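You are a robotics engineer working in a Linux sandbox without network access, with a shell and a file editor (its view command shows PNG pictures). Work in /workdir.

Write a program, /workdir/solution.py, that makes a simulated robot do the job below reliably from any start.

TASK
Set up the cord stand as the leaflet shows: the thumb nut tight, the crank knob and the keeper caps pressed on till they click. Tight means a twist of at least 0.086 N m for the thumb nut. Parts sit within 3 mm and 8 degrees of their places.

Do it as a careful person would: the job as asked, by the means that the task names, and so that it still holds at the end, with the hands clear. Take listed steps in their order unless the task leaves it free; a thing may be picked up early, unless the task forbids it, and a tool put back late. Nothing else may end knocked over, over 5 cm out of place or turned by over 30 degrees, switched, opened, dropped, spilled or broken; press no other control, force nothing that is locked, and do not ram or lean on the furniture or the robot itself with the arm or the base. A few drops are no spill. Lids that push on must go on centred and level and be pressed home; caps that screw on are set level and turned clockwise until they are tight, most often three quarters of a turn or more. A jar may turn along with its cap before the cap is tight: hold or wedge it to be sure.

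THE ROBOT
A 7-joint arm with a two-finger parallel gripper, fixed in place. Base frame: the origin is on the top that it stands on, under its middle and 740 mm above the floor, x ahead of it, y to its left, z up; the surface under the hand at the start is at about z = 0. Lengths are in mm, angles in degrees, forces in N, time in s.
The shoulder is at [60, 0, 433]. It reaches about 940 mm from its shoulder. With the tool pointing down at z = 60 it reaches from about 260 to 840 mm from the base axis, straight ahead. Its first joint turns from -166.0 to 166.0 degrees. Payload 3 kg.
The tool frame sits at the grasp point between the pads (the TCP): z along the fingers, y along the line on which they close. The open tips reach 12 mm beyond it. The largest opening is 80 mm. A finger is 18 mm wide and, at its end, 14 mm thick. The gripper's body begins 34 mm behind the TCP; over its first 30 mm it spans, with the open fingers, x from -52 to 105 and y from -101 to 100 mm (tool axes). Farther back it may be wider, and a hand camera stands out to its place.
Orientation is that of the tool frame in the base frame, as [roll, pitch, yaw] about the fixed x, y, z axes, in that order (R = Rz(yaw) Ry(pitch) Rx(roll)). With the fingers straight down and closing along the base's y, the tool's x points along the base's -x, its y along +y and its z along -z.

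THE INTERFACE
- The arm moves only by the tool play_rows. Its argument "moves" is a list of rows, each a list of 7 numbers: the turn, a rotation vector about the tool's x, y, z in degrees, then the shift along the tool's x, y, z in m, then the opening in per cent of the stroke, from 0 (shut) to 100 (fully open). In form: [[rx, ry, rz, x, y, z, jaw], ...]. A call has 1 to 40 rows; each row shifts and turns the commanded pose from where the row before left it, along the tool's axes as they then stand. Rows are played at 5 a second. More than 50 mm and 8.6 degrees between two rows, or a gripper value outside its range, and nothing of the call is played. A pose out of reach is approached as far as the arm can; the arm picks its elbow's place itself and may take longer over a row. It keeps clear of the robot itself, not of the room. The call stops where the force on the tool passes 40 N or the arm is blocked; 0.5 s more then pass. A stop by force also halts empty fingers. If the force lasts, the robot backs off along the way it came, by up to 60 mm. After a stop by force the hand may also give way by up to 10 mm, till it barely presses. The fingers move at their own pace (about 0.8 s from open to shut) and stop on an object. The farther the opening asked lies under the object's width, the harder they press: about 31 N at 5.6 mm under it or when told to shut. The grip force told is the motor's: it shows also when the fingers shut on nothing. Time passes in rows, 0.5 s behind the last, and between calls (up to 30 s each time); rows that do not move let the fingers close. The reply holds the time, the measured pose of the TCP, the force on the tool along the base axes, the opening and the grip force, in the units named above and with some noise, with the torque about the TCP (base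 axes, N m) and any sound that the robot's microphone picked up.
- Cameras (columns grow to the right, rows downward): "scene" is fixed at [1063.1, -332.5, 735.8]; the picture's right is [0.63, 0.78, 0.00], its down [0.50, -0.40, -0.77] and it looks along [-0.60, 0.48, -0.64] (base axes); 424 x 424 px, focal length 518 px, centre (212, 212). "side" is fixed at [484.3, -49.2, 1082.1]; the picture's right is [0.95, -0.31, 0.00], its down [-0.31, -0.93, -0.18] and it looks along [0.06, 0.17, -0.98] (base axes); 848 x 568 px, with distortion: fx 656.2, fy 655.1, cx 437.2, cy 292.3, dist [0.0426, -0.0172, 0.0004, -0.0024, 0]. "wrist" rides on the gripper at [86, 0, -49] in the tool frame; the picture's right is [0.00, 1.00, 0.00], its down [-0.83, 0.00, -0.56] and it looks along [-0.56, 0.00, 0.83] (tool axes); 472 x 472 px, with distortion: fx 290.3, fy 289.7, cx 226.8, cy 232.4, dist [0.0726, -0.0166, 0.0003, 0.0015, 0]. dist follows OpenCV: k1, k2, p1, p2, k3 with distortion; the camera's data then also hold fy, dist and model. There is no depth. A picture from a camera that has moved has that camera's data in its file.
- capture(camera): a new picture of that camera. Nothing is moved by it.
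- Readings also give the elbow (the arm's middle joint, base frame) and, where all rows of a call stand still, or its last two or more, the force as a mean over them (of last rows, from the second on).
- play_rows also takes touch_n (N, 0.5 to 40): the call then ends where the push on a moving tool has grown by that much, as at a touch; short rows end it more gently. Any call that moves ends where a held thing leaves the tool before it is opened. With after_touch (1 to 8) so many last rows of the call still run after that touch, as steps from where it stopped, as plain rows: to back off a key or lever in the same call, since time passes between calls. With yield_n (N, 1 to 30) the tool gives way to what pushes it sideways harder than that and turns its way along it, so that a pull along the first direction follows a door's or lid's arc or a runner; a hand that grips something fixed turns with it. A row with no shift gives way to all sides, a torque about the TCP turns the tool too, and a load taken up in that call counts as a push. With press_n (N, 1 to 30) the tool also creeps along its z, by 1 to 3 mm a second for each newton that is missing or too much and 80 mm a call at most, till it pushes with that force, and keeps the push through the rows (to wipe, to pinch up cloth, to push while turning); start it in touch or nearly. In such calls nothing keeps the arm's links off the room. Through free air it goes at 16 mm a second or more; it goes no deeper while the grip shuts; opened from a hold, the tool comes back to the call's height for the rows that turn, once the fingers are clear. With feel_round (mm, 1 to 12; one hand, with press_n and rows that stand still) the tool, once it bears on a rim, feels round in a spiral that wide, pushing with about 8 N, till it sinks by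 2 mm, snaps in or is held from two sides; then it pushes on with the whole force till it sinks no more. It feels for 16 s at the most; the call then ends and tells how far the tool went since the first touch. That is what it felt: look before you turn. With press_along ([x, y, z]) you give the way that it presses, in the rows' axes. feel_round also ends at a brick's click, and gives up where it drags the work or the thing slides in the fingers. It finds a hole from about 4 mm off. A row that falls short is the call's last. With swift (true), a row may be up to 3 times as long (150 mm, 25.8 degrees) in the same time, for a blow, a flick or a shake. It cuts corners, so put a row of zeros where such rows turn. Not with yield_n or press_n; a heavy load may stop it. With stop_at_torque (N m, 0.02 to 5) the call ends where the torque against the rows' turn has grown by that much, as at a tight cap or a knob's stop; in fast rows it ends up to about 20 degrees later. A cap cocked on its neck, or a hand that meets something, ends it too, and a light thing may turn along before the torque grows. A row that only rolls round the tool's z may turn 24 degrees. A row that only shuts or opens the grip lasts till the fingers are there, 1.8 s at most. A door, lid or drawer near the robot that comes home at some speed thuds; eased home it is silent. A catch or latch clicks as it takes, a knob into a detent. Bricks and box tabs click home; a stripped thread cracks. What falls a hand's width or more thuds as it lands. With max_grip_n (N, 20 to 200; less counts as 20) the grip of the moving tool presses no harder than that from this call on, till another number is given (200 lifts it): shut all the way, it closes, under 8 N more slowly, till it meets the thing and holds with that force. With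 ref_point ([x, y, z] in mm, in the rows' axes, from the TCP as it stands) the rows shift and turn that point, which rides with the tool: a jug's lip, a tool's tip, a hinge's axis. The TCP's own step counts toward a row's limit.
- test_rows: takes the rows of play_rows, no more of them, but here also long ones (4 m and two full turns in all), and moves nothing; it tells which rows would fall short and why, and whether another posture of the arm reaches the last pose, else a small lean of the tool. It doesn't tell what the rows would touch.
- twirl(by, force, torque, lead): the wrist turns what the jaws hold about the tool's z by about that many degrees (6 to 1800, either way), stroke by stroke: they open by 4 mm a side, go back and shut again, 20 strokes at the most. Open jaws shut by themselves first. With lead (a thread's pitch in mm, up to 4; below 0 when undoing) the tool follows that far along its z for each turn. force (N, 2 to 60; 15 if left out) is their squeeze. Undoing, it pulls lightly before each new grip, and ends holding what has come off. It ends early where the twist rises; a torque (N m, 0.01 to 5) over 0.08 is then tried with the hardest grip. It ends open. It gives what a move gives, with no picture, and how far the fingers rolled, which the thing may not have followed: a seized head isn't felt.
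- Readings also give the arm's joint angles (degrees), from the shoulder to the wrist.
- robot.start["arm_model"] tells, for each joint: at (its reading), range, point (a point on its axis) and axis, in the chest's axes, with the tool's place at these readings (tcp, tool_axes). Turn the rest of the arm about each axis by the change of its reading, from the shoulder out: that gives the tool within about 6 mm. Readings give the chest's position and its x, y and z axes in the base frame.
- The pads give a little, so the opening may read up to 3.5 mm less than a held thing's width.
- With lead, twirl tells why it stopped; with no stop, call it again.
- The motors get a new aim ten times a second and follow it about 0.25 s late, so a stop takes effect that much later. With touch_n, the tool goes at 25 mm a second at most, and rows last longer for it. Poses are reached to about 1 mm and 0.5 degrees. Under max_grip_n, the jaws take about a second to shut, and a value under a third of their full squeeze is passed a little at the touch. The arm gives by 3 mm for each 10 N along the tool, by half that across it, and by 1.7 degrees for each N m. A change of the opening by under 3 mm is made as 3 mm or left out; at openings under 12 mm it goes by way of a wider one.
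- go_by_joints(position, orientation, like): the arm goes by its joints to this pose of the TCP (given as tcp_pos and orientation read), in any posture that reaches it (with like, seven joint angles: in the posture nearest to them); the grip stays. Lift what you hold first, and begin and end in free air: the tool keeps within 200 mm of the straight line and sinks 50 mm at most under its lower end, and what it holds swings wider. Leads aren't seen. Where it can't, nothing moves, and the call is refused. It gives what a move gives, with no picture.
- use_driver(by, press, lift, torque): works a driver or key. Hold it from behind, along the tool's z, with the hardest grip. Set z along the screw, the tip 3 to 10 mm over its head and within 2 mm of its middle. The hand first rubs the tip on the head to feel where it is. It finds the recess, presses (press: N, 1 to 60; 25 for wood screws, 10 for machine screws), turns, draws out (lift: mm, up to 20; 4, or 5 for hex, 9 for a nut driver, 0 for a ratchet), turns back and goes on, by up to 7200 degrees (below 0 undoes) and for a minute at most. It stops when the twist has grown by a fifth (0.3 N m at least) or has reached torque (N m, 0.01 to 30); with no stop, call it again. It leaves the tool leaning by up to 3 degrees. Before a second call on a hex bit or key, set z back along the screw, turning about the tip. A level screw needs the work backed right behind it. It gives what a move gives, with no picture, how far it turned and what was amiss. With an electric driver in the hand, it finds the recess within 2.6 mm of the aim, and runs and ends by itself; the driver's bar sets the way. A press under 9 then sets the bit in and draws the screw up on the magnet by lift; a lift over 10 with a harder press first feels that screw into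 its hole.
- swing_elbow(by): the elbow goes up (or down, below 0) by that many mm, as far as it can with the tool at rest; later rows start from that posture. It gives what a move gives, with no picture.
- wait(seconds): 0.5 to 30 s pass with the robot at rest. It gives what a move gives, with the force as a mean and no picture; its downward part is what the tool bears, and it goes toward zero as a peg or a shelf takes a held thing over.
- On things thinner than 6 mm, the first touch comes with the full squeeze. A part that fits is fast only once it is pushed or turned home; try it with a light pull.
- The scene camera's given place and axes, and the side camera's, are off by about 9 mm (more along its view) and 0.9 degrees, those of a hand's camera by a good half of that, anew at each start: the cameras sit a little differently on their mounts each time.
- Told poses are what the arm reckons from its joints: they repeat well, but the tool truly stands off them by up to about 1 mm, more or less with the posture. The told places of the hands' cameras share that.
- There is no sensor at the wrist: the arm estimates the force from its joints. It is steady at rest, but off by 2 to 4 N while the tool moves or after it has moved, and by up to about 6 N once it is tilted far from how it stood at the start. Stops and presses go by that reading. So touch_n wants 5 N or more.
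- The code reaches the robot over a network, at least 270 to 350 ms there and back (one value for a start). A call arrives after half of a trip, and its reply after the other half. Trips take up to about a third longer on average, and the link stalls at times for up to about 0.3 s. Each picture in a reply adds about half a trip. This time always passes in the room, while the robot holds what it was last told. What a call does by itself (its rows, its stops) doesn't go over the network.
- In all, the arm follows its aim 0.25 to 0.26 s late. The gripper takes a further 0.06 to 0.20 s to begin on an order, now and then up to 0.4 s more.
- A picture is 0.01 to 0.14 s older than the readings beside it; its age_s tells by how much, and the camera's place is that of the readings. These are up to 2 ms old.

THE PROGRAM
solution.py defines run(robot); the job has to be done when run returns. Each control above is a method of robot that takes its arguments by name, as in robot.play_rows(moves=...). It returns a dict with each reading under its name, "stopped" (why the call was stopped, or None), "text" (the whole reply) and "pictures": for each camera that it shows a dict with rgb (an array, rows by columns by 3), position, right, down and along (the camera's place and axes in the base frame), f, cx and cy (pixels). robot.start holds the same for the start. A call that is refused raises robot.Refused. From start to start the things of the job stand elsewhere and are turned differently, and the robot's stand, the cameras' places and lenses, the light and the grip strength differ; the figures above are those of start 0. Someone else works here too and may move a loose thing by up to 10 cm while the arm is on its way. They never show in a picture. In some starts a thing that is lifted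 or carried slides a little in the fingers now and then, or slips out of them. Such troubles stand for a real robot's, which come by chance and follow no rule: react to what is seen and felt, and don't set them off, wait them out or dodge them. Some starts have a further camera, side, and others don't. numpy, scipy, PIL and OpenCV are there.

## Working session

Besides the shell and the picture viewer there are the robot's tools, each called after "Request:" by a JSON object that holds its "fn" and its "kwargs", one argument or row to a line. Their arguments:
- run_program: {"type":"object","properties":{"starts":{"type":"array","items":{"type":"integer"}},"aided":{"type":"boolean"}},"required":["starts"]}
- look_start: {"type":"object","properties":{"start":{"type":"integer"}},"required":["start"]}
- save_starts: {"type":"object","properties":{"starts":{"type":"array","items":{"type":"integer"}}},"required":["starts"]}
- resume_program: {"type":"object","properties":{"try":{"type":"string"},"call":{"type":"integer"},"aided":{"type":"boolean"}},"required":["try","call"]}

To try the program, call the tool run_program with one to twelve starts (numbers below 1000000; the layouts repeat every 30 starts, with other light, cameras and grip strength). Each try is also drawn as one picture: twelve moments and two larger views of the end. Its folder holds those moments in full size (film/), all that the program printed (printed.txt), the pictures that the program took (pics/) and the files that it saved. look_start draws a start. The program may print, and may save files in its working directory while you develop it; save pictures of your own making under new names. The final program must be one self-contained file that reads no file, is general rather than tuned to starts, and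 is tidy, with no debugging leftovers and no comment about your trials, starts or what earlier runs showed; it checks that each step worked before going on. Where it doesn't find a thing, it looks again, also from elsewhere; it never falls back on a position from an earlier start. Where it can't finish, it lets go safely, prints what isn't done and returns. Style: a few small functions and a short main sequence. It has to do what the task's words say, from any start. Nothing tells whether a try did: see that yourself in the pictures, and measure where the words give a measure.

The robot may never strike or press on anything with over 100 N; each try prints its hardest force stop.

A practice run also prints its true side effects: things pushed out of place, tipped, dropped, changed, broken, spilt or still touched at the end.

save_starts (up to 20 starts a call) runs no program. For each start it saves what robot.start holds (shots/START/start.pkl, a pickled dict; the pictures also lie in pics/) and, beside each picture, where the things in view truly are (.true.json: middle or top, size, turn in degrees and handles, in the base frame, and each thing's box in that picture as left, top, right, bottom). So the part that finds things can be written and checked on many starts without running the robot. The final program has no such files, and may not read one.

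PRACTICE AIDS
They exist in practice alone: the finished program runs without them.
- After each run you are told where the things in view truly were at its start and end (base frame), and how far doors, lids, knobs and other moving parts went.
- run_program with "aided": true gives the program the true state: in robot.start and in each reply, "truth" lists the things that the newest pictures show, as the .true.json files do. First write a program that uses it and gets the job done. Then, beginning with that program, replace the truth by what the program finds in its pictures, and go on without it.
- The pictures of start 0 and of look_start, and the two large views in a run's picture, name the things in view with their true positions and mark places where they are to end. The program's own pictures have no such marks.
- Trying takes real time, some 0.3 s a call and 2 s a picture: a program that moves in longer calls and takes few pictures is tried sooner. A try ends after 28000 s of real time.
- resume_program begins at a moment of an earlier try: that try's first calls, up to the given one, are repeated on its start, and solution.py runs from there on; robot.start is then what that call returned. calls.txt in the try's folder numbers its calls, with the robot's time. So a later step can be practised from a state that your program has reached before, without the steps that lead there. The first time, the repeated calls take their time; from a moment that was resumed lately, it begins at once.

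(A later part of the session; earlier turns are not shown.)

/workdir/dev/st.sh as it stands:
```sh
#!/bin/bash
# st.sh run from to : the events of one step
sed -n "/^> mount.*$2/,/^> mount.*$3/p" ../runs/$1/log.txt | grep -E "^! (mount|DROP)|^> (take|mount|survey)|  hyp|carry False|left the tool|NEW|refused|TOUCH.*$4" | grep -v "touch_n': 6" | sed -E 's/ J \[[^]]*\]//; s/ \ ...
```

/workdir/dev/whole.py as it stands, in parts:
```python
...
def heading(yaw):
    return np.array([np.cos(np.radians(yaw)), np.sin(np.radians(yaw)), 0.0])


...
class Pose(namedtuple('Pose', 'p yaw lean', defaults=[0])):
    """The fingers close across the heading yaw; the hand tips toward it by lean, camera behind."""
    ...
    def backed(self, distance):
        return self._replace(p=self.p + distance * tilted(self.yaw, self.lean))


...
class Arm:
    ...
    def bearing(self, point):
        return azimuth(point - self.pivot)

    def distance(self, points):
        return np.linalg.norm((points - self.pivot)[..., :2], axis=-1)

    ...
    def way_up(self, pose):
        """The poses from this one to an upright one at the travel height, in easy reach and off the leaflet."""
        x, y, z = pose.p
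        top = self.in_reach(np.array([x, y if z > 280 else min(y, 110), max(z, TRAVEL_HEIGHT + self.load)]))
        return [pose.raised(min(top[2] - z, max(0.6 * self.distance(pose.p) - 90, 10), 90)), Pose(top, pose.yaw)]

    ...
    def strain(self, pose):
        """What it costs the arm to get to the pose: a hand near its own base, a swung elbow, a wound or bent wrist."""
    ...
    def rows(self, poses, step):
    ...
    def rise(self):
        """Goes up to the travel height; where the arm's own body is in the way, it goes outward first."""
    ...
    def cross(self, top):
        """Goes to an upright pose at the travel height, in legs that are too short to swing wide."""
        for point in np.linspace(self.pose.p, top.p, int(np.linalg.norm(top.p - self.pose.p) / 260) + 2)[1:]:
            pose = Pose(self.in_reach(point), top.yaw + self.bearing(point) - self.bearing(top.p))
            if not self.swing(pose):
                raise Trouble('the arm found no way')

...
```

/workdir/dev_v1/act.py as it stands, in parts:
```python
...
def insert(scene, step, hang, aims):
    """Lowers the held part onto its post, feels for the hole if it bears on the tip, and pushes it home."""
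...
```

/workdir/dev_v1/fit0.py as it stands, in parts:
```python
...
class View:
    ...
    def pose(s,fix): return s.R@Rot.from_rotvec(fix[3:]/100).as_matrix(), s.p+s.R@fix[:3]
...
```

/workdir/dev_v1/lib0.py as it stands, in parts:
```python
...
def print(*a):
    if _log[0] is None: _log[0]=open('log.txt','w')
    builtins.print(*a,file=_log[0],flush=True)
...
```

Request:
{"fn": "run_program", "kwargs": {
  "starts": [24,28,29,27,20,14,21,19],
  "aided": true
}}

```text
start 24: the program ran to its end; ended at 1744 s after 913 calls; force stops 0; side effects: none; picture: runs/038_start24/film.png
truly, at the start (base frame, mm): cord spool middle [719.0, -420.0, 33.0], turned -96.0 degrees; guide eye middle [705.0, -270.0, 33.0], turned -90.0 degrees; tension disc middle [267.0, -265.0, 19.0], turned -180.0 degrees; cord spool middle [626.0, -326.0, 37.0], turned -67.0 degrees; guide eye middle [635.0, -270.0, 33.0], turned -90.0 degrees; tension disc middle [212.0, -265.0, 19.0], turned -180.0 degrees; tension spring middle [126.0, -213.0, 8.0], turned 148.0 degrees; measuring wheel middle [237.0, -350.0, 21.0], turned -180.0 degrees; pinch roller middle [218.0, -166.0, 16.0], turned -11.0 degrees; thumb nut middle [395.0, -114.0, 7.0], turned -129.0 degrees; crank knob middle [211.0, -225.0, 17.0], turned -28.0 degrees; keeper cap middle [669.0, -123.0, 8.0], turned 118.0 degrees; keeper cap middle [749.0, -9.0, 8.0], turned -69.0 degrees; keeper cap middle [632.0, -46.0, 8.0], turned 57.0 degrees; cord stand base middle [445.0, -285.0, 51.0], turned -180.0 degrees; cord stand parts board middle [445.0, -285.0, 10.0], turned -180.0 degrees
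truly, at the end (base frame, mm): cord spool middle [543.0, -247.0, 51.0], turned 38.0 degrees; guide eye middle [486.0, -315.0, 47.0], turned -180.0 degrees; tension disc middle [443.0, -285.0, 52.0], turned -165.0 degrees; cord spool middle [543.0, -323.0, 51.0], turned -67.0 degrees; guide eye middle [486.0, -255.0, 47.0], turned 0.0 degrees; tension disc middle [443.0, -285.0, 58.0], turned -135.0 degrees; tension spring middle [444.0, -285.0, 69.0], turned 153.0 degrees; measuring wheel middle [366.0, -305.0, 61.0], turned -180.0 degrees; pinch roller middle [366.0, -251.0, 56.0], turned -11.0 degrees; thumb nut middle [443.0, -285.0, 83.0], turned -180.0 degrees; crank knob middle [338.0, -305.0, 74.0], turned 104.0 degrees; keeper cap middle [543.0, -247.0, 88.0], turned 148.0 degrees; keeper cap middle [365.0, -305.0, 81.0], turned 153.0 degrees; keeper cap middle [543.0, -323.0, 88.0], turned -20.0 degrees; cord stand base middle [445.0, -285.0, 51.0], turned -180.0 degrees; cord stand parts board middle [445.0, -285.0, 10.0], turned -180.0 degrees
The cord stand is set up.

start 28: the program ran to its end; ended at 2064 s after 1011 calls; force stops 0; side effects: none; picture: runs/038_start28/film.png
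truly, at the start (base frame, mm): cord spool middle [806.0, 307.0, 37.0], turned 30.0 degrees; guide eye middle [689.0, 378.0, 33.0], turned -45.0 degrees; tension disc middle [376.0, 72.0, 19.0], turned -135.0 degrees; cord spool middle [765.0, 239.0, 33.0], turned 153.0 degrees; guide eye middle [640.0, 329.0, 33.0], turned -45.0 degrees; tension disc middle [337.0, 33.0, 19.0], turned -135.0 degrees; tension spring middle [266.0, 57.0, 17.0], turned -105.0 degrees; measuring wheel middle [420.0, -1.0, 21.0], turned 50.0 degrees; pinch roller middle [189.0, 101.0, 7.0], turned 23.0 degrees; thumb nut middle [238.0, 262.0, 7.0], turned 45.0 degrees; crank knob middle [211.0, -16.0, 8.0], turned -116.0 degrees; keeper cap middle [646.0, 524.0, 8.0], turned 107.0 degrees; keeper cap middle [579.0, 484.0, 8.0], turned 60.0 degrees; keeper cap middle [390.0, 324.0, 8.0], turned -14.0 degrees; cord stand base middle [516.0, 184.0, 51.0], turned -135.0 degrees; cord stand parts board middle [516.0, 184.0, 10.0], turned -135.0 degrees
truly, at the end (base frame, mm): cord spool middle [559.0, 280.0, 51.0], turned 85.0 degrees; guide eye middle [567.0, 191.0, 47.0], turned 46.0 degrees; tension disc middle [515.0, 182.0, 52.0], turned -150.0 degrees; cord spool middle [613.0, 227.0, 51.0], turned -93.0 degrees; guide eye middle [524.0, 233.0, 47.0], turned 45.0 degrees; tension disc middle [515.0, 182.0, 58.0], turned -105.0 degrees; tension spring middle [516.0, 183.0, 69.0], turned -165.0 degrees; measuring wheel middle [475.0, 113.0, 61.0], turned -132.0 degrees; pinch roller middle [436.0, 152.0, 56.0], turned -41.0 degrees; thumb nut middle [515.0, 182.0, 83.0], turned -122.0 degrees; crank knob middle [456.0, 92.0, 74.0], turned -100.0 degrees; keeper cap middle [474.0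, 113.0, 81.0], turned 122.0 degrees; keeper cap middle [559.0, 280.0, 88.0], turned 90.0 degrees; keeper cap middle [613.0, 226.0, 88.0], turned -44.0 degrees; cord stand base middle [517.0, 184.0, 51.0], turned -135.0 degrees; cord stand parts board middle [517.0, 184.0, 10.0], turned -135.0 degrees
The cord stand is set up.

start 29: the program ran to its end; ended at 2770 s after 1584 calls; force stops 0; side effects: none; picture: runs/038_start29/film.png
truly, at the start (base frame, mm): cord spool middle [165.0, 416.0, 34.0], turned -153.0 degrees; guide eye middle [195.0, 270.0, 33.0], turned 90.0 degrees; tension disc middle [633.0, 265.0, 19.0], turned 0.0 degrees; cord spool middle [274.0, 404.0, 37.0], turned 123.0 degrees; guide eye middle [265.0, 270.0, 33.0], turned 90.0 degrees; tension disc middle [688.0, 265.0, 19.0], turned 0.0 degrees; tension spring middle [799.0, 217.0, 8.0], turned 16.0 degrees; measuring wheel middle [674.0, 395.0, 21.0], turned -167.0 degrees; pinch roller middle [744.0, 242.0, 16.0], turned -49.0 degrees; thumb nut middle [557.0, 156.0, 8.0], turned -25.0 degrees; crank knob middle [693.0, 104.0, 8.0], turned -74.0 degrees; keeper cap middle [195.0, 151.0, 10.0], turned 4.0 degrees; keeper cap middle [229.0, 274.0, 17.0], turned 90.0 degrees; keeper cap middle [325.0, 97.0, 8.0], turned -45.0 degrees; cord stand leaflet middle [425.0, 566.0, 133.0], turned -1.0 degrees; cord stand base middle [455.0, 285.0, 51.0], turned 0.0 degrees
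truly, at the end (base frame, mm): cord spool middle [357.0, 247.0, 51.0], turned -115.0 degrees; guide eye middle [416.0, 256.0, 47.0], turned -180.0 degrees; tension disc middle [458.0, 286.0, 52.0], turned 0.0 degrees; cord spool middle [357.0, 323.0, 51.0], turned 108.0 degrees; guide eye middle [415.0, 316.0, 47.0], turned 180.0 degrees; tension disc middle [457.0, 286.0, 58.0], turned 15.0 degrees; tension spring middle [457.0, 285.0, 69.0], turned 31.0 degrees; measuring wheel middle [535.0, 305.0, 61.0], turned 2.0 degrees; pinch roller middle [535.0, 252.0, 56.0], turned -34.0 degrees; thumb nut middle [457.0, 285.0, 83.0], turned -90.0 degrees; crank knob middle [563.0, 307.0, 74.0], turned -41.0 degrees; keeper cap middle [535.0, 305.0, 81.0], turned -83.0 degrees; keeper cap middle [357.0, 324.0, 88.0], turned 179.0 degrees; keeper cap middle [357.0, 248.0, 88.0], turned -15.0 degrees; cord stand base middle [455.0, 285.0, 51.0], turned 0.0 degrees; cord stand parts board middle [455.0, 285.0, 10.0], turned 0.0 degrees
keeper cap: the hand has no room or does not reach there
keeper cap: the fingers did not find the part
keeper cap: the hand has no room or does not reach there
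keeper cap: the hand has no room or does not reach there
keeper cap: the hand has no room or does not reach there
keeper cap: the hand has no room or does not reach there
keeper cap: the hand has no room or does not reach there
keeper cap: the hand has no room or does not reach there
The cord stand is set up.

start 27: the program ran to its end; ended at 1782 s after 919 calls; force stops 0; side effects: none; picture: runs/038_start27/film.png
truly, at the start (base frame, mm): cord spool middle [392.0, 81.0, 37.0], turned -112.0 degrees; guide eye middle [329.0, -18.0, 33.0], turned 45.0 degrees; tension disc middle [635.0, -331.0, 19.0], turned -45.0 degrees; cord spool middle [595.0, -62.0, 32.0], turned -125.0 degrees; guide eye middle [378.0, -67.0, 33.0], turned 45.0 degrees; tension disc middle [674.0, -370.0, 19.0], turned -45.0 degrees; tension spring middle [718.0, -520.0, 8.0], turned -41.0 degrees; measuring wheel middle [716.0, -292.0, 21.0], turned -45.0 degrees; pinch roller middle [544.0, -470.0, 7.0], turned -10.0 degrees; thumb nut middle [426.0, -319.0, 7.0], turned 167.0 degrees; crank knob middle [700.0, -491.0, 8.0], turned -36.0 degrees; keeper cap middle [263.0, -152.0, 8.0], turned 128.0 degrees; keeper cap middle [245.0, -12.0, 10.0], turned 39.0 degrees; keeper cap middle [303.0, -293.0, 8.0], turned -98.0 degrees; cord stand leaflet middle [661.0, 61.0, 133.0], turned -44.0 degrees; cord stand base middle [523.0, -191.0, 51.0], turned -45.0 degrees
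truly, at the end (base frame, mm): cord spool middle [481.0, -96.0, 51.0], turned -127.0 degrees; guide eye middle [474.0, -185.0, 47.0], turned -45.0 degrees; tension disc middle [525.0, -194.0, 58.0], turned -90.0 degrees; cord spool middle [427.0, -149.0, 51.0], turned -86.0 degrees; guide eye middle [517.0, -142.0, 47.0], turned -45.0 degrees; tension disc middle [524.0, -193.0, 52.0], turned -15.0 degrees; tension spring middle [524.0, -193.0, 69.0], turned -122.0 degrees; measuring wheel middle [594.0, -234.0, 61.0], turned -47.0 degrees; pinch roller middle [556.0, -272.0, 56.0], turned 20.0 degrees; thumb nut middle [525.0, -193.0, 83.0], turned 135.0 degrees; crank knob middle [613.0, -254.0, 74.0], turned 20.0 degrees; keeper cap middle [594.0, -234.0, 81.0], turned 68.0 degrees; keeper cap middle [481.0, -95.0, 88.0], turned 51.0 degrees; keeper cap middle [427.0, -149.0, 88.0], turned -98.0 degrees; cord stand base middle [523.0, -192.0, 51.0], turned -45.0 degrees; cord stand parts board middle [523.0, -191.0, 10.0], turned -45.0 degrees
The cord stand is set up.

start 20: the program ran to its end; ended at 1702 s after 856 calls; force stops 0; side effects: none; picture: runs/038_start20/film.png
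truly, at the start (base frame, mm): cord spool middle [794.0, 359.0, 33.0], turned 135.0 degrees; guide eye middle [689.0, 379.0, 33.0], turned -45.0 degrees; tension disc middle [376.0, 72.0, 19.0], turned -135.0 degrees; cord spool middle [708.0, 253.0, 37.0], turned -169.0 degrees; guide eye middle [640.0, 329.0, 33.0], turned -45.0 degrees; tension disc middle [337.0, 33.0, 19.0], turned -135.0 degrees; tension spring middle [247.0, 102.0, 8.0], turned 89.0 degrees; measuring wheel middle [415.0, -9.0, 21.0], turned -135.0 degrees; pinch roller middle [215.0, 12.0, 7.0], turned 5.0 degrees; thumb nut middle [331.0, 161.0, 16.0], turned 180.0 degrees; crank knob middle [243.0, 159.0, 8.0], turned 63.0 degrees; keeper cap middle [521.0, 522.0, 8.0], turned -76.0 degrees; keeper cap middle [584.0, 491.0, 8.0], turned -167.0 degrees; keeper cap middle [441.0, 387.0, 8.0], turned -96.0 degrees; cord stand base middle [516.0, 184.0, 51.0], turned -135.0 degrees; cord stand parts board middle [516.0, 184.0, 10.0], turned -135.0 degrees
truly, at the end (base frame, mm): cord spool middle [559.0, 281.0, 51.0], turned -144.0 degrees; guide eye middle [566.0, 192.0, 47.0], turned 45.0 degrees; tension disc middle [515.0, 183.0, 52.0], turned -120.0 degrees; cord spool middle [612.0, 227.0, 51.0], turned -169.0 degrees; guide eye middle [524.0, 234.0, 47.0], turned 45.0 degrees; tension disc middle [515.0, 183.0, 58.0], turned -105.0 degrees; tension spring middle [515.0, 183.0, 69.0], turned 111.0 degrees; measuring wheel middle [474.0, 114.0, 61.0], turned -143.0 degrees; pinch roller middle [436.0, 152.0, 56.0], turned 31.0 degrees; thumb nut middle [515.0, 183.0, 83.0], turned -153.0 degrees; crank knob middle [452.0, 97.0, 74.0], turned -45.0 degrees; keeper cap middle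 [474.0, 113.0, 81.0], turned -106.0 degrees; keeper cap middle [559.0, 280.0, 88.0], turned 132.0 degrees; keeper cap middle [613.0, 227.0, 88.0], turned -126.0 degrees; cord stand base middle [517.0, 184.0, 51.0], turned -135.0 degrees; cord stand parts board middle [517.0, 184.0, 10.0], turned -135.0 degrees
The cord stand is set up.

start 14: the program ran to its end; ended at 1684 s after 859 calls; force stops 0; side effects: none; picture: runs/038_start14/film.png
truly, at the start (base frame, mm): cord spool middle [752.0, 328.0, 37.0], turned -135.0 degrees; guide eye middle [689.0, 379.0, 33.0], turned -45.0 degrees; tension disc middle [376.0, 72.0, 19.0], turned -135.0 degrees; cord spool middle [678.0, 160.0, 34.0], turned 53.0 degrees; guide eye middle [640.0, 329.0, 33.0], turned -45.0 degrees; tension disc middle [337.0, 33.0, 19.0], turned -135.0 degrees; tension spring middle [259.0, 136.0, 8.0], turned 108.0 degrees; measuring wheel middle [415.0, -9.0, 21.0], turned -135.0 degrees; pinch roller middle [212.0, -48.0, 7.0], turned 53.0 degrees; thumb nut middle [341.0, 110.0, 16.0], turned -175.0 degrees; crank knob middle [227.0, 108.0, 8.0], turned 150.0 degrees; keeper cap middle [509.0, 575.0, 8.0], turned 86.0 degrees; keeper cap middle [677.0, 323.0, 17.0], turned -156.0 degrees; keeper cap middle [361.0, 307.0, 8.0], turned 16.0 degrees; blue cloth middle [394.0, -287.0, 22.0], its own corners [[397.0, -321.0, 9.0], [298.0, -390.0, 10.0], [393.0, -363.0, 25.0], [396.0, -176.0, 1.0]], 21% lying open; cord stand leaflet middle [731.0, 9.0, 133.0], turned -133.0 degrees
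truly, at the end (base frame, mm): cord spool middle [612.0, 227.0, 51.0], turned -135.0 degrees; guide eye middle [566.0, 192.0, 47.0], turned 45.0 degrees; tension disc middle [514.0, 183.0, 52.0], turned -150.0 degrees; cord spool middle [558.0, 281.0, 51.0], turned -160.0 degrees; guide eye middle [523.0, 234.0, 47.0], turned 45.0 degrees; tension disc middle [514.0, 183.0, 58.0], turned -105.0 degrees; tension spring middle [515.0, 182.0, 69.0], turned 62.0 degrees; measuring wheel middle [474.0, 113.0, 61.0], turned -129.0 degrees; pinch roller middle [435.0, 152.0, 56.0], turned -41.0 degrees; thumb nut middle [515.0, 183.0, 83.0], turned -119.0 degrees; crank knob middle [457.0, 91.0, 74.0], turned -101.0 degrees; keeper cap middle [559.0, 280.0, 88.0], turned 101.0 degrees; keeper cap middle [612.0, 227.0, 88.0], turned 174.0 degrees; keeper cap middle [474.0, 113.0, 81.0], turned 2.0 degrees; cord stand base middle [516.0, 184.0, 51.0], turned -135.0 degrees; cord stand parts board middle [516.0, 184.0, 10.0], turned -135.0 degrees
The cord stand is set up.

start 21: the program ran to its end; ended at 1775 s after 903 calls; force stops 0; side effects: none; picture: runs/038_start21/film.png
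truly, at the start (base frame, mm): cord spool middle [759.0, 361.0, 37.0], turned 81.0 degrees; guide eye middle [689.0, 378.0, 33.0], turned -45.0 degrees; tension disc middle [376.0, 72.0, 19.0], turned -135.0 degrees; cord spool middle [648.0, 152.0, 37.0], turned -139.0 degrees; guide eye middle [640.0, 329.0, 33.0], turned -45.0 degrees; tension disc middle [337.0, 33.0, 19.0], turned -135.0 degrees; tension spring middle [279.0, -25.0, 8.0], turned 136.0 degrees; measuring wheel middle [415.0, -9.0, 21.0], turned -135.0 degrees; pinch roller middle [217.0, 122.0, 7.0], turned -86.0 degrees; thumb nut middle [301.0, 155.0, 8.0], turned 128.0 degrees; crank knob middle [299.0, -1.0, 17.0], turned 5.0 degrees; keeper cap middle [566.0, 532.0, 8.0], turned -124.0 degrees; keeper cap middle [699.0, 536.0, 8.0], turned 129.0 degrees; keeper cap middle [341.0, 136.0, 17.0], turned 117.0 degrees; cord stand base middle [516.0, 184.0, 51.0], turned -135.0 degrees; cord stand parts board middle [516.0, 184.0, 10.0], turned -135.0 degrees
truly, at the end (base frame, mm): cord spool middle [613.0, 226.0, 51.0], turned 81.0 degrees; guide eye middle [566.0, 190.0, 47.0], turned 45.0 degrees; tension disc middle [516.0, 182.0, 58.0], turned -150.0 degrees; cord spool middle [559.0, 280.0, 51.0], turned -124.0 degrees; guide eye middle [524.0, 233.0, 47.0], turned 45.0 degrees; tension disc middle [515.0, 182.0, 52.0], turned -105.0 degrees; tension spring middle [516.0, 181.0, 69.0], turned 166.0 degrees; measuring wheel middle [475.0, 113.0, 61.0], turned -137.0 degrees; pinch roller middle [436.0, 151.0, 56.0], turned -151.0 degrees; thumb nut middle [515.0, 182.0, 83.0], turned -109.0 degrees; crank knob middle [454.0, 94.0, 74.0], turned -2.0 degrees; keeper cap middle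 [559.0, 280.0, 88.0], turned -94.0 degrees; keeper cap middle [474.0, 113.0, 81.0], turned 6.0 degrees; keeper cap middle [613.0, 226.0, 88.0], turned 147.0 degrees; cord stand base middle [517.0, 184.0, 51.0], turned -135.0 degrees; cord stand parts board middle [517.0, 184.0, 10.0], turned -135.0 degrees
The cord stand is set up.

start 19: the program ran to its end; ended at 1645 s after 855 calls; force stops 1, the hardest at 40 N; side effects: none; picture: runs/038_start19/film.png
truly, at the start (base frame, mm): cord spool middle [237.0, 300.0, 37.0], turned 0.0 degrees; guide eye middle [245.0, 220.0, 33.0], turned 90.0 degrees; tension disc middle [683.0, 215.0, 19.0], turned 0.0 degrees; cord spool middle [309.0, 295.0, 37.0], turned -94.0 degrees; guide eye middle [315.0, 220.0, 33.0], turned 90.0 degrees; tension disc middle [738.0, 215.0, 19.0], turned 0.0 degrees; tension spring middle [761.0, 66.0, 8.0], turned -150.0 degrees; measuring wheel middle [706.0, 336.0, 21.0], turned -22.0 degrees; pinch roller middle [863.0, 182.0, 7.0], turned -42.0 degrees; thumb nut middle [667.0, 56.0, 7.0], turned -70.0 degrees; crank knob middle [725.0, 135.0, 17.0], turned 38.0 degrees; keeper cap middle [158.0, 126.0, 8.0], turned -160.0 degrees; keeper cap middle [184.0, 262.0, 8.0], turned 101.0 degrees; keeper cap middle [582.0, 61.0, 8.0], turned 147.0 degrees; cord stand leaflet middle [457.0, 524.0, 133.0], turned 1.0 degrees; cord stand base middle [505.0, 235.0, 51.0], turned 0.0 degrees
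truly, at the end (base frame, mm): cord spool middle [407.0, 198.0, 51.0], turned 15.0 degrees; guide eye middle [466.0, 205.0, 47.0], turned 0.0 degrees; tension disc middle [507.0, 235.0, 52.0], turned 30.0 degrees; cord spool middle [407.0, 274.0, 51.0], turned -95.0 degrees; guide eye middle [465.0, 266.0, 47.0], turned 0.0 degrees; tension disc middle [507.0, 236.0, 58.0], turned 45.0 degrees; tension spring middle [507.0, 235.0, 69.0], turned -42.0 degrees; measuring wheel middle [585.0, 255.0, 61.0], turned 1.0 degrees; pinch roller middle [585.0, 202.0, 56.0], turned -76.0 degrees; thumb nut middle [507.0, 235.0, 83.0], turned 176.0 degrees; crank knob middle [613.0, 256.0, 74.0], turned -51.0 degrees; keeper cap middle [407.0, 197.0, 88.0], turned -26.0 degrees; keeper cap middle [585.0, 255.0, 81.0], turned 101.0 degrees; keeper cap middle [407.0, 273.0, 88.0], turned 177.0 degrees; cord stand base middle [505.0, 235.0, 51.0], turned 0.0 degrees; cord stand parts board middle [505.0, 235.0, 10.0], turned 0.0 degrees
The cord stand is set up.
```

```bash
cd /workdir/dev; ./st.sh 038_start29 "cap 80" XXX | grep -v "mount keeper" | head -50; grep nogo ../runs/038_start29/log.txt | cut -c1-220 | head -4; f=../runs/038_start19/log.txt; n=$(grep -n -m1 "stops so far" $f | cut -d: -f1); sed -n "$((n-5)),$((n+2))p" $f | cut -c1-230
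```

```text
 hyp c-20.8 m5.2 t0 @[-226. -10.6 16.3] t0 az0 e[ 0.3 -0.8 0.7] tilt 0 yaw 90
> take G(c0 P([-226. -10.6 22.5] y0 l0) w20/38 lay0 h14 True) d322 rel-58 #724
 hyp c-21.7 m5.2 t0 @[-129.7 -187.9 7.4] t0 az0 e[-0.2 -0.6 0.6] tilt 0 yaw -45
> take G(c0 P([-129.7 -187.9 13.5] y-30 l0) w20/38 lay0 h14 True) d283 rel-50 #769
 #778 play_rows 3 {'touch_n': 8} t=1516 [356.7, 247.8, 94.7] F [-1.7, 1.4, 4.5] gap 19.1 39.8 ['stopped in row 3: TOUCH']
 travel refused P([-223.6 -106.5 118. ] y-146 l-10) d248 rel168
 hyp c-7.7 m11.5 t90 @[-260.1 -133.5 9.5] t90 az-86 e[ 0.3 -0.9 0.5] tilt 90 yaw 4
 travel refused P([-260.1 -126.4 21.4] y79 l50) d208 rel29
 travel refused P([-260.1 -126.4 21.4] y79 l50) d208 rel29
 travel refused P([-260.5 -128. 20.6] y94 l35) d207 rel44
 travel refused P([-260.5 -128. 20.2] y94 l30) d207 rel44
 travel refused P([-260.5 -128. 19.7] y94 l25) d207 rel44
 travel refused P([-260.5 -128. 20.5] y94 l40) d207 rel44
 travel refused P([-260.1 -133.5 16.4] y94 l30) d203 rel45
 travel refused P([-260.1 -133.5 16.2] y94 l25) d203 rel45
 travel refused P([-259.8 -138.5 16.4] y94 l30) d200 rel46
 travel refused P([-260.4 -128.5 20.2] y94 l30) d207 rel44
 travel refused P([-260.5 -128. 20.2] y94 l30) d207 rel44
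 travel refused P([-260.1 -133.5 16.5] y79 l40) d203 rel30
 travel refused P([-260.4 -128.5 19.7] y94 l25) d207 rel44
 travel refused P([-259.8 -138.5 16.2] y94 l25) d200 rel46
 travel refused P([-260.1 -133.5 16.9] y79 l45) d203 rel30
 travel refused P([-260.5 -128. 19.7] y94 l25) d207 rel44
 travel refused P([-260.1 -133.5 20.5] y94 l40) d203 rel45
 travel refused P([-260.1 -133.5 16.5] y79 l35) d203 rel30
 travel refused P([-260.1 -133.5 15.9] y94 l20) d203 rel45
 travel refused P([-260.1 -133.5 20.5] y94 l35) d203 rel45
 travel refused P([-261.1 -138.4 16.3] y79 l45) d199 rel31
 travel refused P([-260.4 -128.5 20.5] y94 l40) d207 rel44
 travel refused P([-261.1 -138.4 16.5] y79 l40) d199 rel31
 travel refused P([-260.1 -133.5 16.4] y79 l30) d203 rel30
 travel refused P([-260.1 -133.5 21.4] y79 l50) d203 rel30
 travel refused P([-260.5 -128. 20.5] y94 l40) d207 rel44
 travel refused P([-260.1 -133.5 16.4] y94 l30) d203 rel45
 travel refused P([-260.1 -133.5 20.4] y94 l30) d203 rel45
 travel refused P([-260.4 -128.5 20.5] y94 l35) d207 rel44
 travel refused P([-260.5 -128. 20.9] y79 l40) d207 rel29
! mount TROUBLE the hand has no room or does not reach there
 travel refused P([-222.3 -108.7 120. ] y-147 l-10) d247 rel168
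 travel refused P([-233.1 -97.2 120. ] y-127 l-10) d248 rel184
 hyp c-7.3 m13.4 t0 @[-260.2 -132.5 8.9] t0 az0 e[ 0.3 -1.9 1.1] tilt 90 yaw 4
> take G(c45 P([-260.2 -132.5 24.9] y-150 l-20) w20/38 lay-20 h25 False) d204 rel161 #906
! mount TROUBLE the fingers did not find the part
 travel refused P([-222.5 -107.4 118. ] y-146 l-10) d248 rel168
 hyp c-7.1 m12.5 t90 @[-262. -132.7 9.1] t90 az-56 e[ 0.1 -0.7 0.9] tilt 90 yaw 32
 travel refused P([-258.4 -138.1 22.1] y124 l-35) d201 rel77
 travel refused P([-258.8 -137.5 22.4] y124 l-30) d201 rel76
 travel refused P([-258.9 -137.3 22.6] y124 l-25) d201 rel76
 travel refused P([-262. -132.7 20.9] y109 l40) d202 rel60
 travel refused P([-260.4 -137.4 16.4] y109 l30) d200 rel61
  nogo 1126 options keeper cap@[-260.1 -133.5   10. ] t90 az-86 near: ['-10 keeper cap@[-260.1 -133.5   10. ] t90 az-86']
  nogo 350 options keeper cap@[-262.  -132.7   10. ] t90 az-56 near: ['-10 keeper cap@[-262.  -132.7   10. ] t90 az-56']
  nogo 425 options keeper cap@[-261.8 -132.6   10. ] t90 az-59 near: ['-10 keeper cap@[-261.8 -132.6   10. ] t90 az-59']
  nogo 414 options keeper cap@[-261.6 -132.5   10. ] t90 az-58 near: ['-10 keeper cap@[-261.6 -132.5   10. ] t90 az-58']
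   #407 play_rows 7  t=837 [843.5, 182.0, 57.0] F [-0.2, -0.6, 2.4] gap 42.0 0.0 J [18, 73, -6, 66, -4, 17, -159] 
> take G(c38 P([358.1 -53.1  16.2] y-180 l25) w24/42 lay25 h16 False) d823 rel167 [call 407]
  cover 0.73 keeper cap@[355.7 -57.6   8. ] t0 az0 truth d=[-278.1 -116.6    0. ] tilt 0 yaw 147
  cover 0.94 pinch roller@[358.1 -53.1   7. ] t0 az0 truth d=[ 0.5 -0.1  0. ] tilt 0 yaw -42
   #409 play_rows 7 {'touch_n': 12} t=840 [856.1, 182.3, 29.8] F [0.0, 0.1, 1.5] gap 42.0 0.1 J [16, 81, -6, 54, -4, 20, -159] 
   #410 play_rows 6 {'touch_n': 12} t=842 [862.2, 182.0, 15.0] F [1.5, 1.1, 2.5] gap 42.0 0.2 J [16, 87, -5, 46, -4, 23, -160] ['stops so far: 1, the hardest at 40 N', 'stopped in row 6: the force on the tool passed its limit at 4
   #411 play_rows 1  t=844 [862.2, 182.0, 15.0] F [1.1, 1.1, 1.9] gap 22.7 37.0 J [16, 87, -5, 46, -4, 23, -160] ['stops so far: 1, the hardest at 40 N']
> set_down  pinch roller [call 411]
```

```bash
cd /workdir/dev; f=../runs/038_start29/log.txt; grep "test:" $f | sed -E 's/[0-9.]+/N/g' | sort | uniq -c | sort -rn | head -5 | cut -c1-220; grep -B3 -m3 "travel refused P(\[-260" $f | cut -c1-220;  ./st.sh 038_start29 "cap 73" XXX | grep -v "mount keeper\|refused" | tail -22; grep "travel refused" $f | awk '{print $(NF),$(NF-2)}' | sed 's/rel//;s/l//;s/)//' | awk '{print int($1/15)*15, $2}' | sort -n | uniq -c | awk '{printf "%s:%s(%s) ",$2,$3,$1}'
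```

```text
    136       test: would fall short: row N, N (row N: the arm would meet the robot's body; short by N mm and N degrees; another posture of the a
     28       test: would fall short: row N, N, N (row N: the arm would meet the robot's body; short by N mm and N degrees; another posture of the
     17       test: would fall short: row N, N, N (row N: the arm would meet the robot's body; short by N mm and N degrees; another posture of th
     16       test: would fall short: row N, N, N, N (row N: the arm would meet the robot's body; short by N mm and N degrees; another posture o
     16       test: would fall short: row N (row N: joint N at its end (N is at the shoulder); short by N mm and N degrees; another posture of th
   #813 go_by_joints 0  t=1591 [260.8, 274.4, 170.1] F [1.0, 1.5, -1.1] gap 79.9 0.0 J [51, 4, 2, 166, -2, 10, -24] 
   #814 play_rows 1  t=1593 [260.8, 274.4, 170.0] F [1.1, 1.5, -1.1] gap 38.2 0.1 J [51, 4, 2, 166, -2, 10, -24] 
      test: would fall short: row 11 (row 11: the arm would meet the robot's body; short by 41.0 mm and 0.0 degrees; another posture of the ar
  travel refused P([-260.1 -126.4   21.4] y79 l50) d208 rel29
   #816 go_by_joints 0  t=1594 [260.8, 274.4, 170.1] F [1.0, 1.5, -1.1] gap 38.2 0.1 J [51, 4, 2, 166, -2, 10, -24] 
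   #817 play_rows 1  t=1596 [260.8, 274.4, 170.1] F [1.1, 1.5, -1.1] gap 29.2 0.0 J [51, 4, 2, 166, -2, 10, -24] 
      test: would fall short: row 11 (row 11: the arm would meet the robot's body; short by 41.0 mm and 0.0 degrees; another posture of the ar
  travel refused P([-260.1 -126.4   21.4] y79 l50) d208 rel29
   #819 go_by_joints 0  t=1598 [259.3, 275.9, 170.0] F [1.1, 2.3, -0.3] gap 29.2 0.2 J [49, 4, 4, 166, -3, 10, -38] 
   #820 play_rows 1  t=1600 [259.3, 275.9, 170.0] F [1.1, 2.3, -0.3] gap 38.2 0.0 J [49, 4, 4, 166, -3, 10, -38] 
      test: would fall short: row 7, 8 (row 7: the arm would meet the robot's body; short by 34.0 mm and 0.0 degrees; another posture of the a
  travel refused P([-260.5 -128.    20.6] y94 l35) d207 rel44
! mount TROUBLE the fingers did not find the part
 hyp c-7.1 m12.5 t90 @[-262. -132.7 9.1] t90 az-56 e[ 0.1 -0.7 0.9] tilt 90 yaw 32
! mount TROUBLE the hand has no room or does not reach there
 hyp c-6.8 m12.5 t90 @[-261.8 -132.6 9.6] t90 az-59 e[-0. -0.9 0.4] tilt 90 yaw 32
! mount TROUBLE the hand has no room or does not reach there
 hyp c-8.8 m11.8 t90 @[-261.6 -132.5 9.4] t90 az-58 e[-0.2 -0.9 0.6] tilt 90 yaw 32
! mount TROUBLE the hand has no room or does not reach there
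 hyp c-7.7 m11.6 t90 @[-261.8 -132.6 9.7] t90 az-58 e[-0.1 -0.8 0.3] tilt 90 yaw 32
! mount TROUBLE the hand has no room or does not reach there
 hyp c-8.1 m11.8 t90 @[-261.8 -132.5 9.4] t90 az-58 e[-0. -0.9 0.6] tilt 90 yaw 32
! mount TROUBLE the hand has no room or does not reach there
 hyp c-6.9 m12.3 t90 @[-261.8 -132.6 9.3] t90 az-58 e[-0.1 -0.8 0.7] tilt 90 yaw 32
! mount TROUBLE the hand has no room or does not reach there
 hyp c-6.8 m10.6 t24 @[-262.6 -131.1 7.9] t24 az-61 e[ 0.8 -2.3 2.1] tilt 90 yaw 32
> take G(c73 P([-261.3 -133.2 25.4] y-31 l30) w20/38 lay8 h22 False) d202 rel-80 #1496
 #1504 play_rows 14 {'touch_n': 10} t=2626 [454.5, 85.6, 27.7] F [-0.7, 2.1, 1.6] gap 18.0 38.7 ['stopped in row 13: TOUCH']
 NEW cap [ 0.1 -195.7 10. ] 90 #1512
 hyp c-12.4 m7.8 t90 @[ -0.4 -195. 9.5] t90 az72 e[ 0.5 -0.7 0.5] tilt 90 yaw 162
> take G(c53 P([ 1.4 -189.6 16.5] y72 l40) w20/38 lay-35 h17 False) d408 rel58 #1527
 NEW cap [ 28.1 -198.7 8. ] 0 #1543
 hyp c-21.3 m2.9 t0 @[ 28.1 -198.1 7.3] t0 az0 e[ 0. -0.7 0.7] tilt 0 yaw -68
> take G(c0 P([ 28.1 -198.1 13.5] y30 l0) w20/38 lay0 h14 True) d432 rel18 #1558
-105:25(5) -105:35(7) -105:40(1) -90:20(1) -90:30(1) -90:45(1) -90:50(1) 15:40(1) 15:50(2) 30:25(6) 30:30(10) 30:35(4) 30:40(6) 30:45(2) 30:50(1) 45:15(5) 45:20(11) 45:25(17) 45:30(24) 45:35(20) 45:40(21) 60:-25(9) 60:-30(7) 60:-35(5) 60:20(4) 60:25(3) 60:30(4) 60:35(3) 60:40(8) 75:-20(1) 75:-25(8) 75:-30(6) 75:-35(6) 75:40(1) 165:-10(9) 180:-10(7) 
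```

```bash
cd /workdir/dev; cat > /workdir/solution.py <<'EOF'
import sys
sys.path.insert(0,'/workdir/dev')
from act import *
def run(robot):
    arm=Arm(robot); out=open('exp.txt','w')
    def way(pose,k):
        d=arm.distance(pose.p); hover,top=arm.way_up(pose)
        if k==1: hover=hover._replace(p=hover.p+heading(arm.bearing(pose.p))*max(280-d,0)*0.5)
        if k==2: hover=pose._replace(p=pose.p+UP*25+heading(arm.bearing(pose.p))*max(280-d,0)*0.8)
        if k==3: hover=pose._replace(p=pose.p+UP*40+heading(arm.bearing(pose.p))*max(320-d,0))
        return hover,top
    b=40
    for rel in (-100,-70,-40,-10,20,50,80,110,140,170,200):
        top=Pose(arm.pivot+340*heading(b)+170*UP,b+rel); arm.rise(); arm.cross(top); row=''
        for d in 140,170,205,240:
            for lean in -30,0,25,45:
                last=Pose(arm.pivot+d*heading(b)+17*UP,b+rel,lean); goal=last.backed(45)
                if arm.strain(last)==np.inf: row+='     '; continue
                s=''
                for k in range(4):
                    r=robot.test_rows(moves=arm.rows([way(goal,k)[0],goal,last],50)[:40]); s+='x' if 'would fall short' in r else '.'
                row+=s+' '
            row+='| '
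        print(f'{rel:4d}',row,file=out,flush=True)
EOF
```

```text
(no output)
```

Request:
{"fn": "run_program", "kwargs": {
  "starts": [29],
  "aided": true
}}

```text
start 29: the program ran to its end; ended at 174 s after 394 calls; force stops 0; side effects: none; picture: runs/039_start29/film.png
truly, at the start (base frame, mm): cord spool middle [165.0, 416.0, 34.0], turned -153.0 degrees; guide eye middle [195.0, 270.0, 33.0], turned 90.0 degrees; tension disc middle [633.0, 265.0, 19.0], turned 0.0 degrees; cord spool middle [274.0, 404.0, 37.0], turned 123.0 degrees; guide eye middle [265.0, 270.0, 33.0], turned 90.0 degrees; tension disc middle [688.0, 265.0, 19.0], turned 0.0 degrees; tension spring middle [799.0, 217.0, 8.0], turned 16.0 degrees; measuring wheel middle [674.0, 395.0, 21.0], turned -167.0 degrees; pinch roller middle [744.0, 242.0, 16.0], turned -49.0 degrees; thumb nut middle [557.0, 156.0, 8.0], turned -25.0 degrees; crank knob middle [693.0, 104.0, 8.0], turned -74.0 degrees; keeper cap middle [195.0, 151.0, 10.0], turned 4.0 degrees; keeper cap middle [229.0, 274.0, 17.0], turned 90.0 degrees; keeper cap middle [325.0, 97.0, 8.0], turned -45.0 degrees; cord stand leaflet middle [425.0, 566.0, 133.0], turned -1.0 degrees; cord stand base middle [455.0, 285.0, 51.0], turned 0.0 degrees
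truly, at the end (base frame, mm): cord spool middle [165.0, 416.0, 34.0], turned -153.0 degrees; guide eye middle [195.0, 270.0, 33.0], turned 90.0 degrees; tension disc middle [633.0, 265.0, 19.0], turned 0.0 degrees; cord spool middle [274.0, 404.0, 37.0], turned 123.0 degrees; guide eye middle [265.0, 270.0, 33.0], turned 90.0 degrees; tension disc middle [688.0, 265.0, 19.0], turned 0.0 degrees; tension spring middle [799.0, 217.0, 8.0], turned 16.0 degrees; measuring wheel middle [674.0, 395.0, 21.0], turned -167.0 degrees; pinch roller middle [744.0, 242.0, 16.0], turned -49.0 degrees; thumb nut middle [557.0, 156.0, 8.0], turned -25.0 degrees; crank knob middle [693.0, 104.0, 8.0], turned -74.0 degrees; keeper cap middle [195.0, 151.0, 10.0], turned 4.0 degrees; keeper cap middle [229.0, 274.0, 17.0], turned 90.0 degrees; keeper cap middle [325.0, 97.0, 8.0], turned -45.0 degrees; cord stand base middle [455.0, 285.0, 51.0], turned 0.0 degrees; cord stand parts board middle [455.0, 285.0, 10.0], turned 0.0 degrees
```

```bash
cat /workdir/runs/039_start29/exp.txt
```

```text
-100                     |                     | xxxx xxxx xxxx xxxx | xxxx .... .... .... | 
 -70                     |                .... | xxxx xxxx .... .... | xxxx xxxx .... .... | 
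 -40                .... |           .... .... |      xxxx .... .... | xxxx xxxx .... .... | 
 -10                xxxx |           xxxx .... |      xxxx .... .... |      xxxx .... .... | 
  20                xxxx |           xxxx xxxx |      xxxx xxxx xxxx |      .... .... .... | 
  50                xxxx |           xxxx xxxx |      xxxx xxxx xxxx |      xxxx xxxx xxxx | 
  80                     |                     | xxxx xxxx xxxx xxxx | .... .... xxxx xxxx | 
 110                     |                     | .... .... xxxx xxxx | .... .... xxxx xxxx | 
 140 xxxx                | .... xxxx           | .... ....           | .... .... .... xxxx | 
 170 xxxx                | .... xxxx           | .... ....           | .... ....           | 
 200 xxxx                | xxxx xxxx           | xxxx xxxx           | .... ....           | 
```

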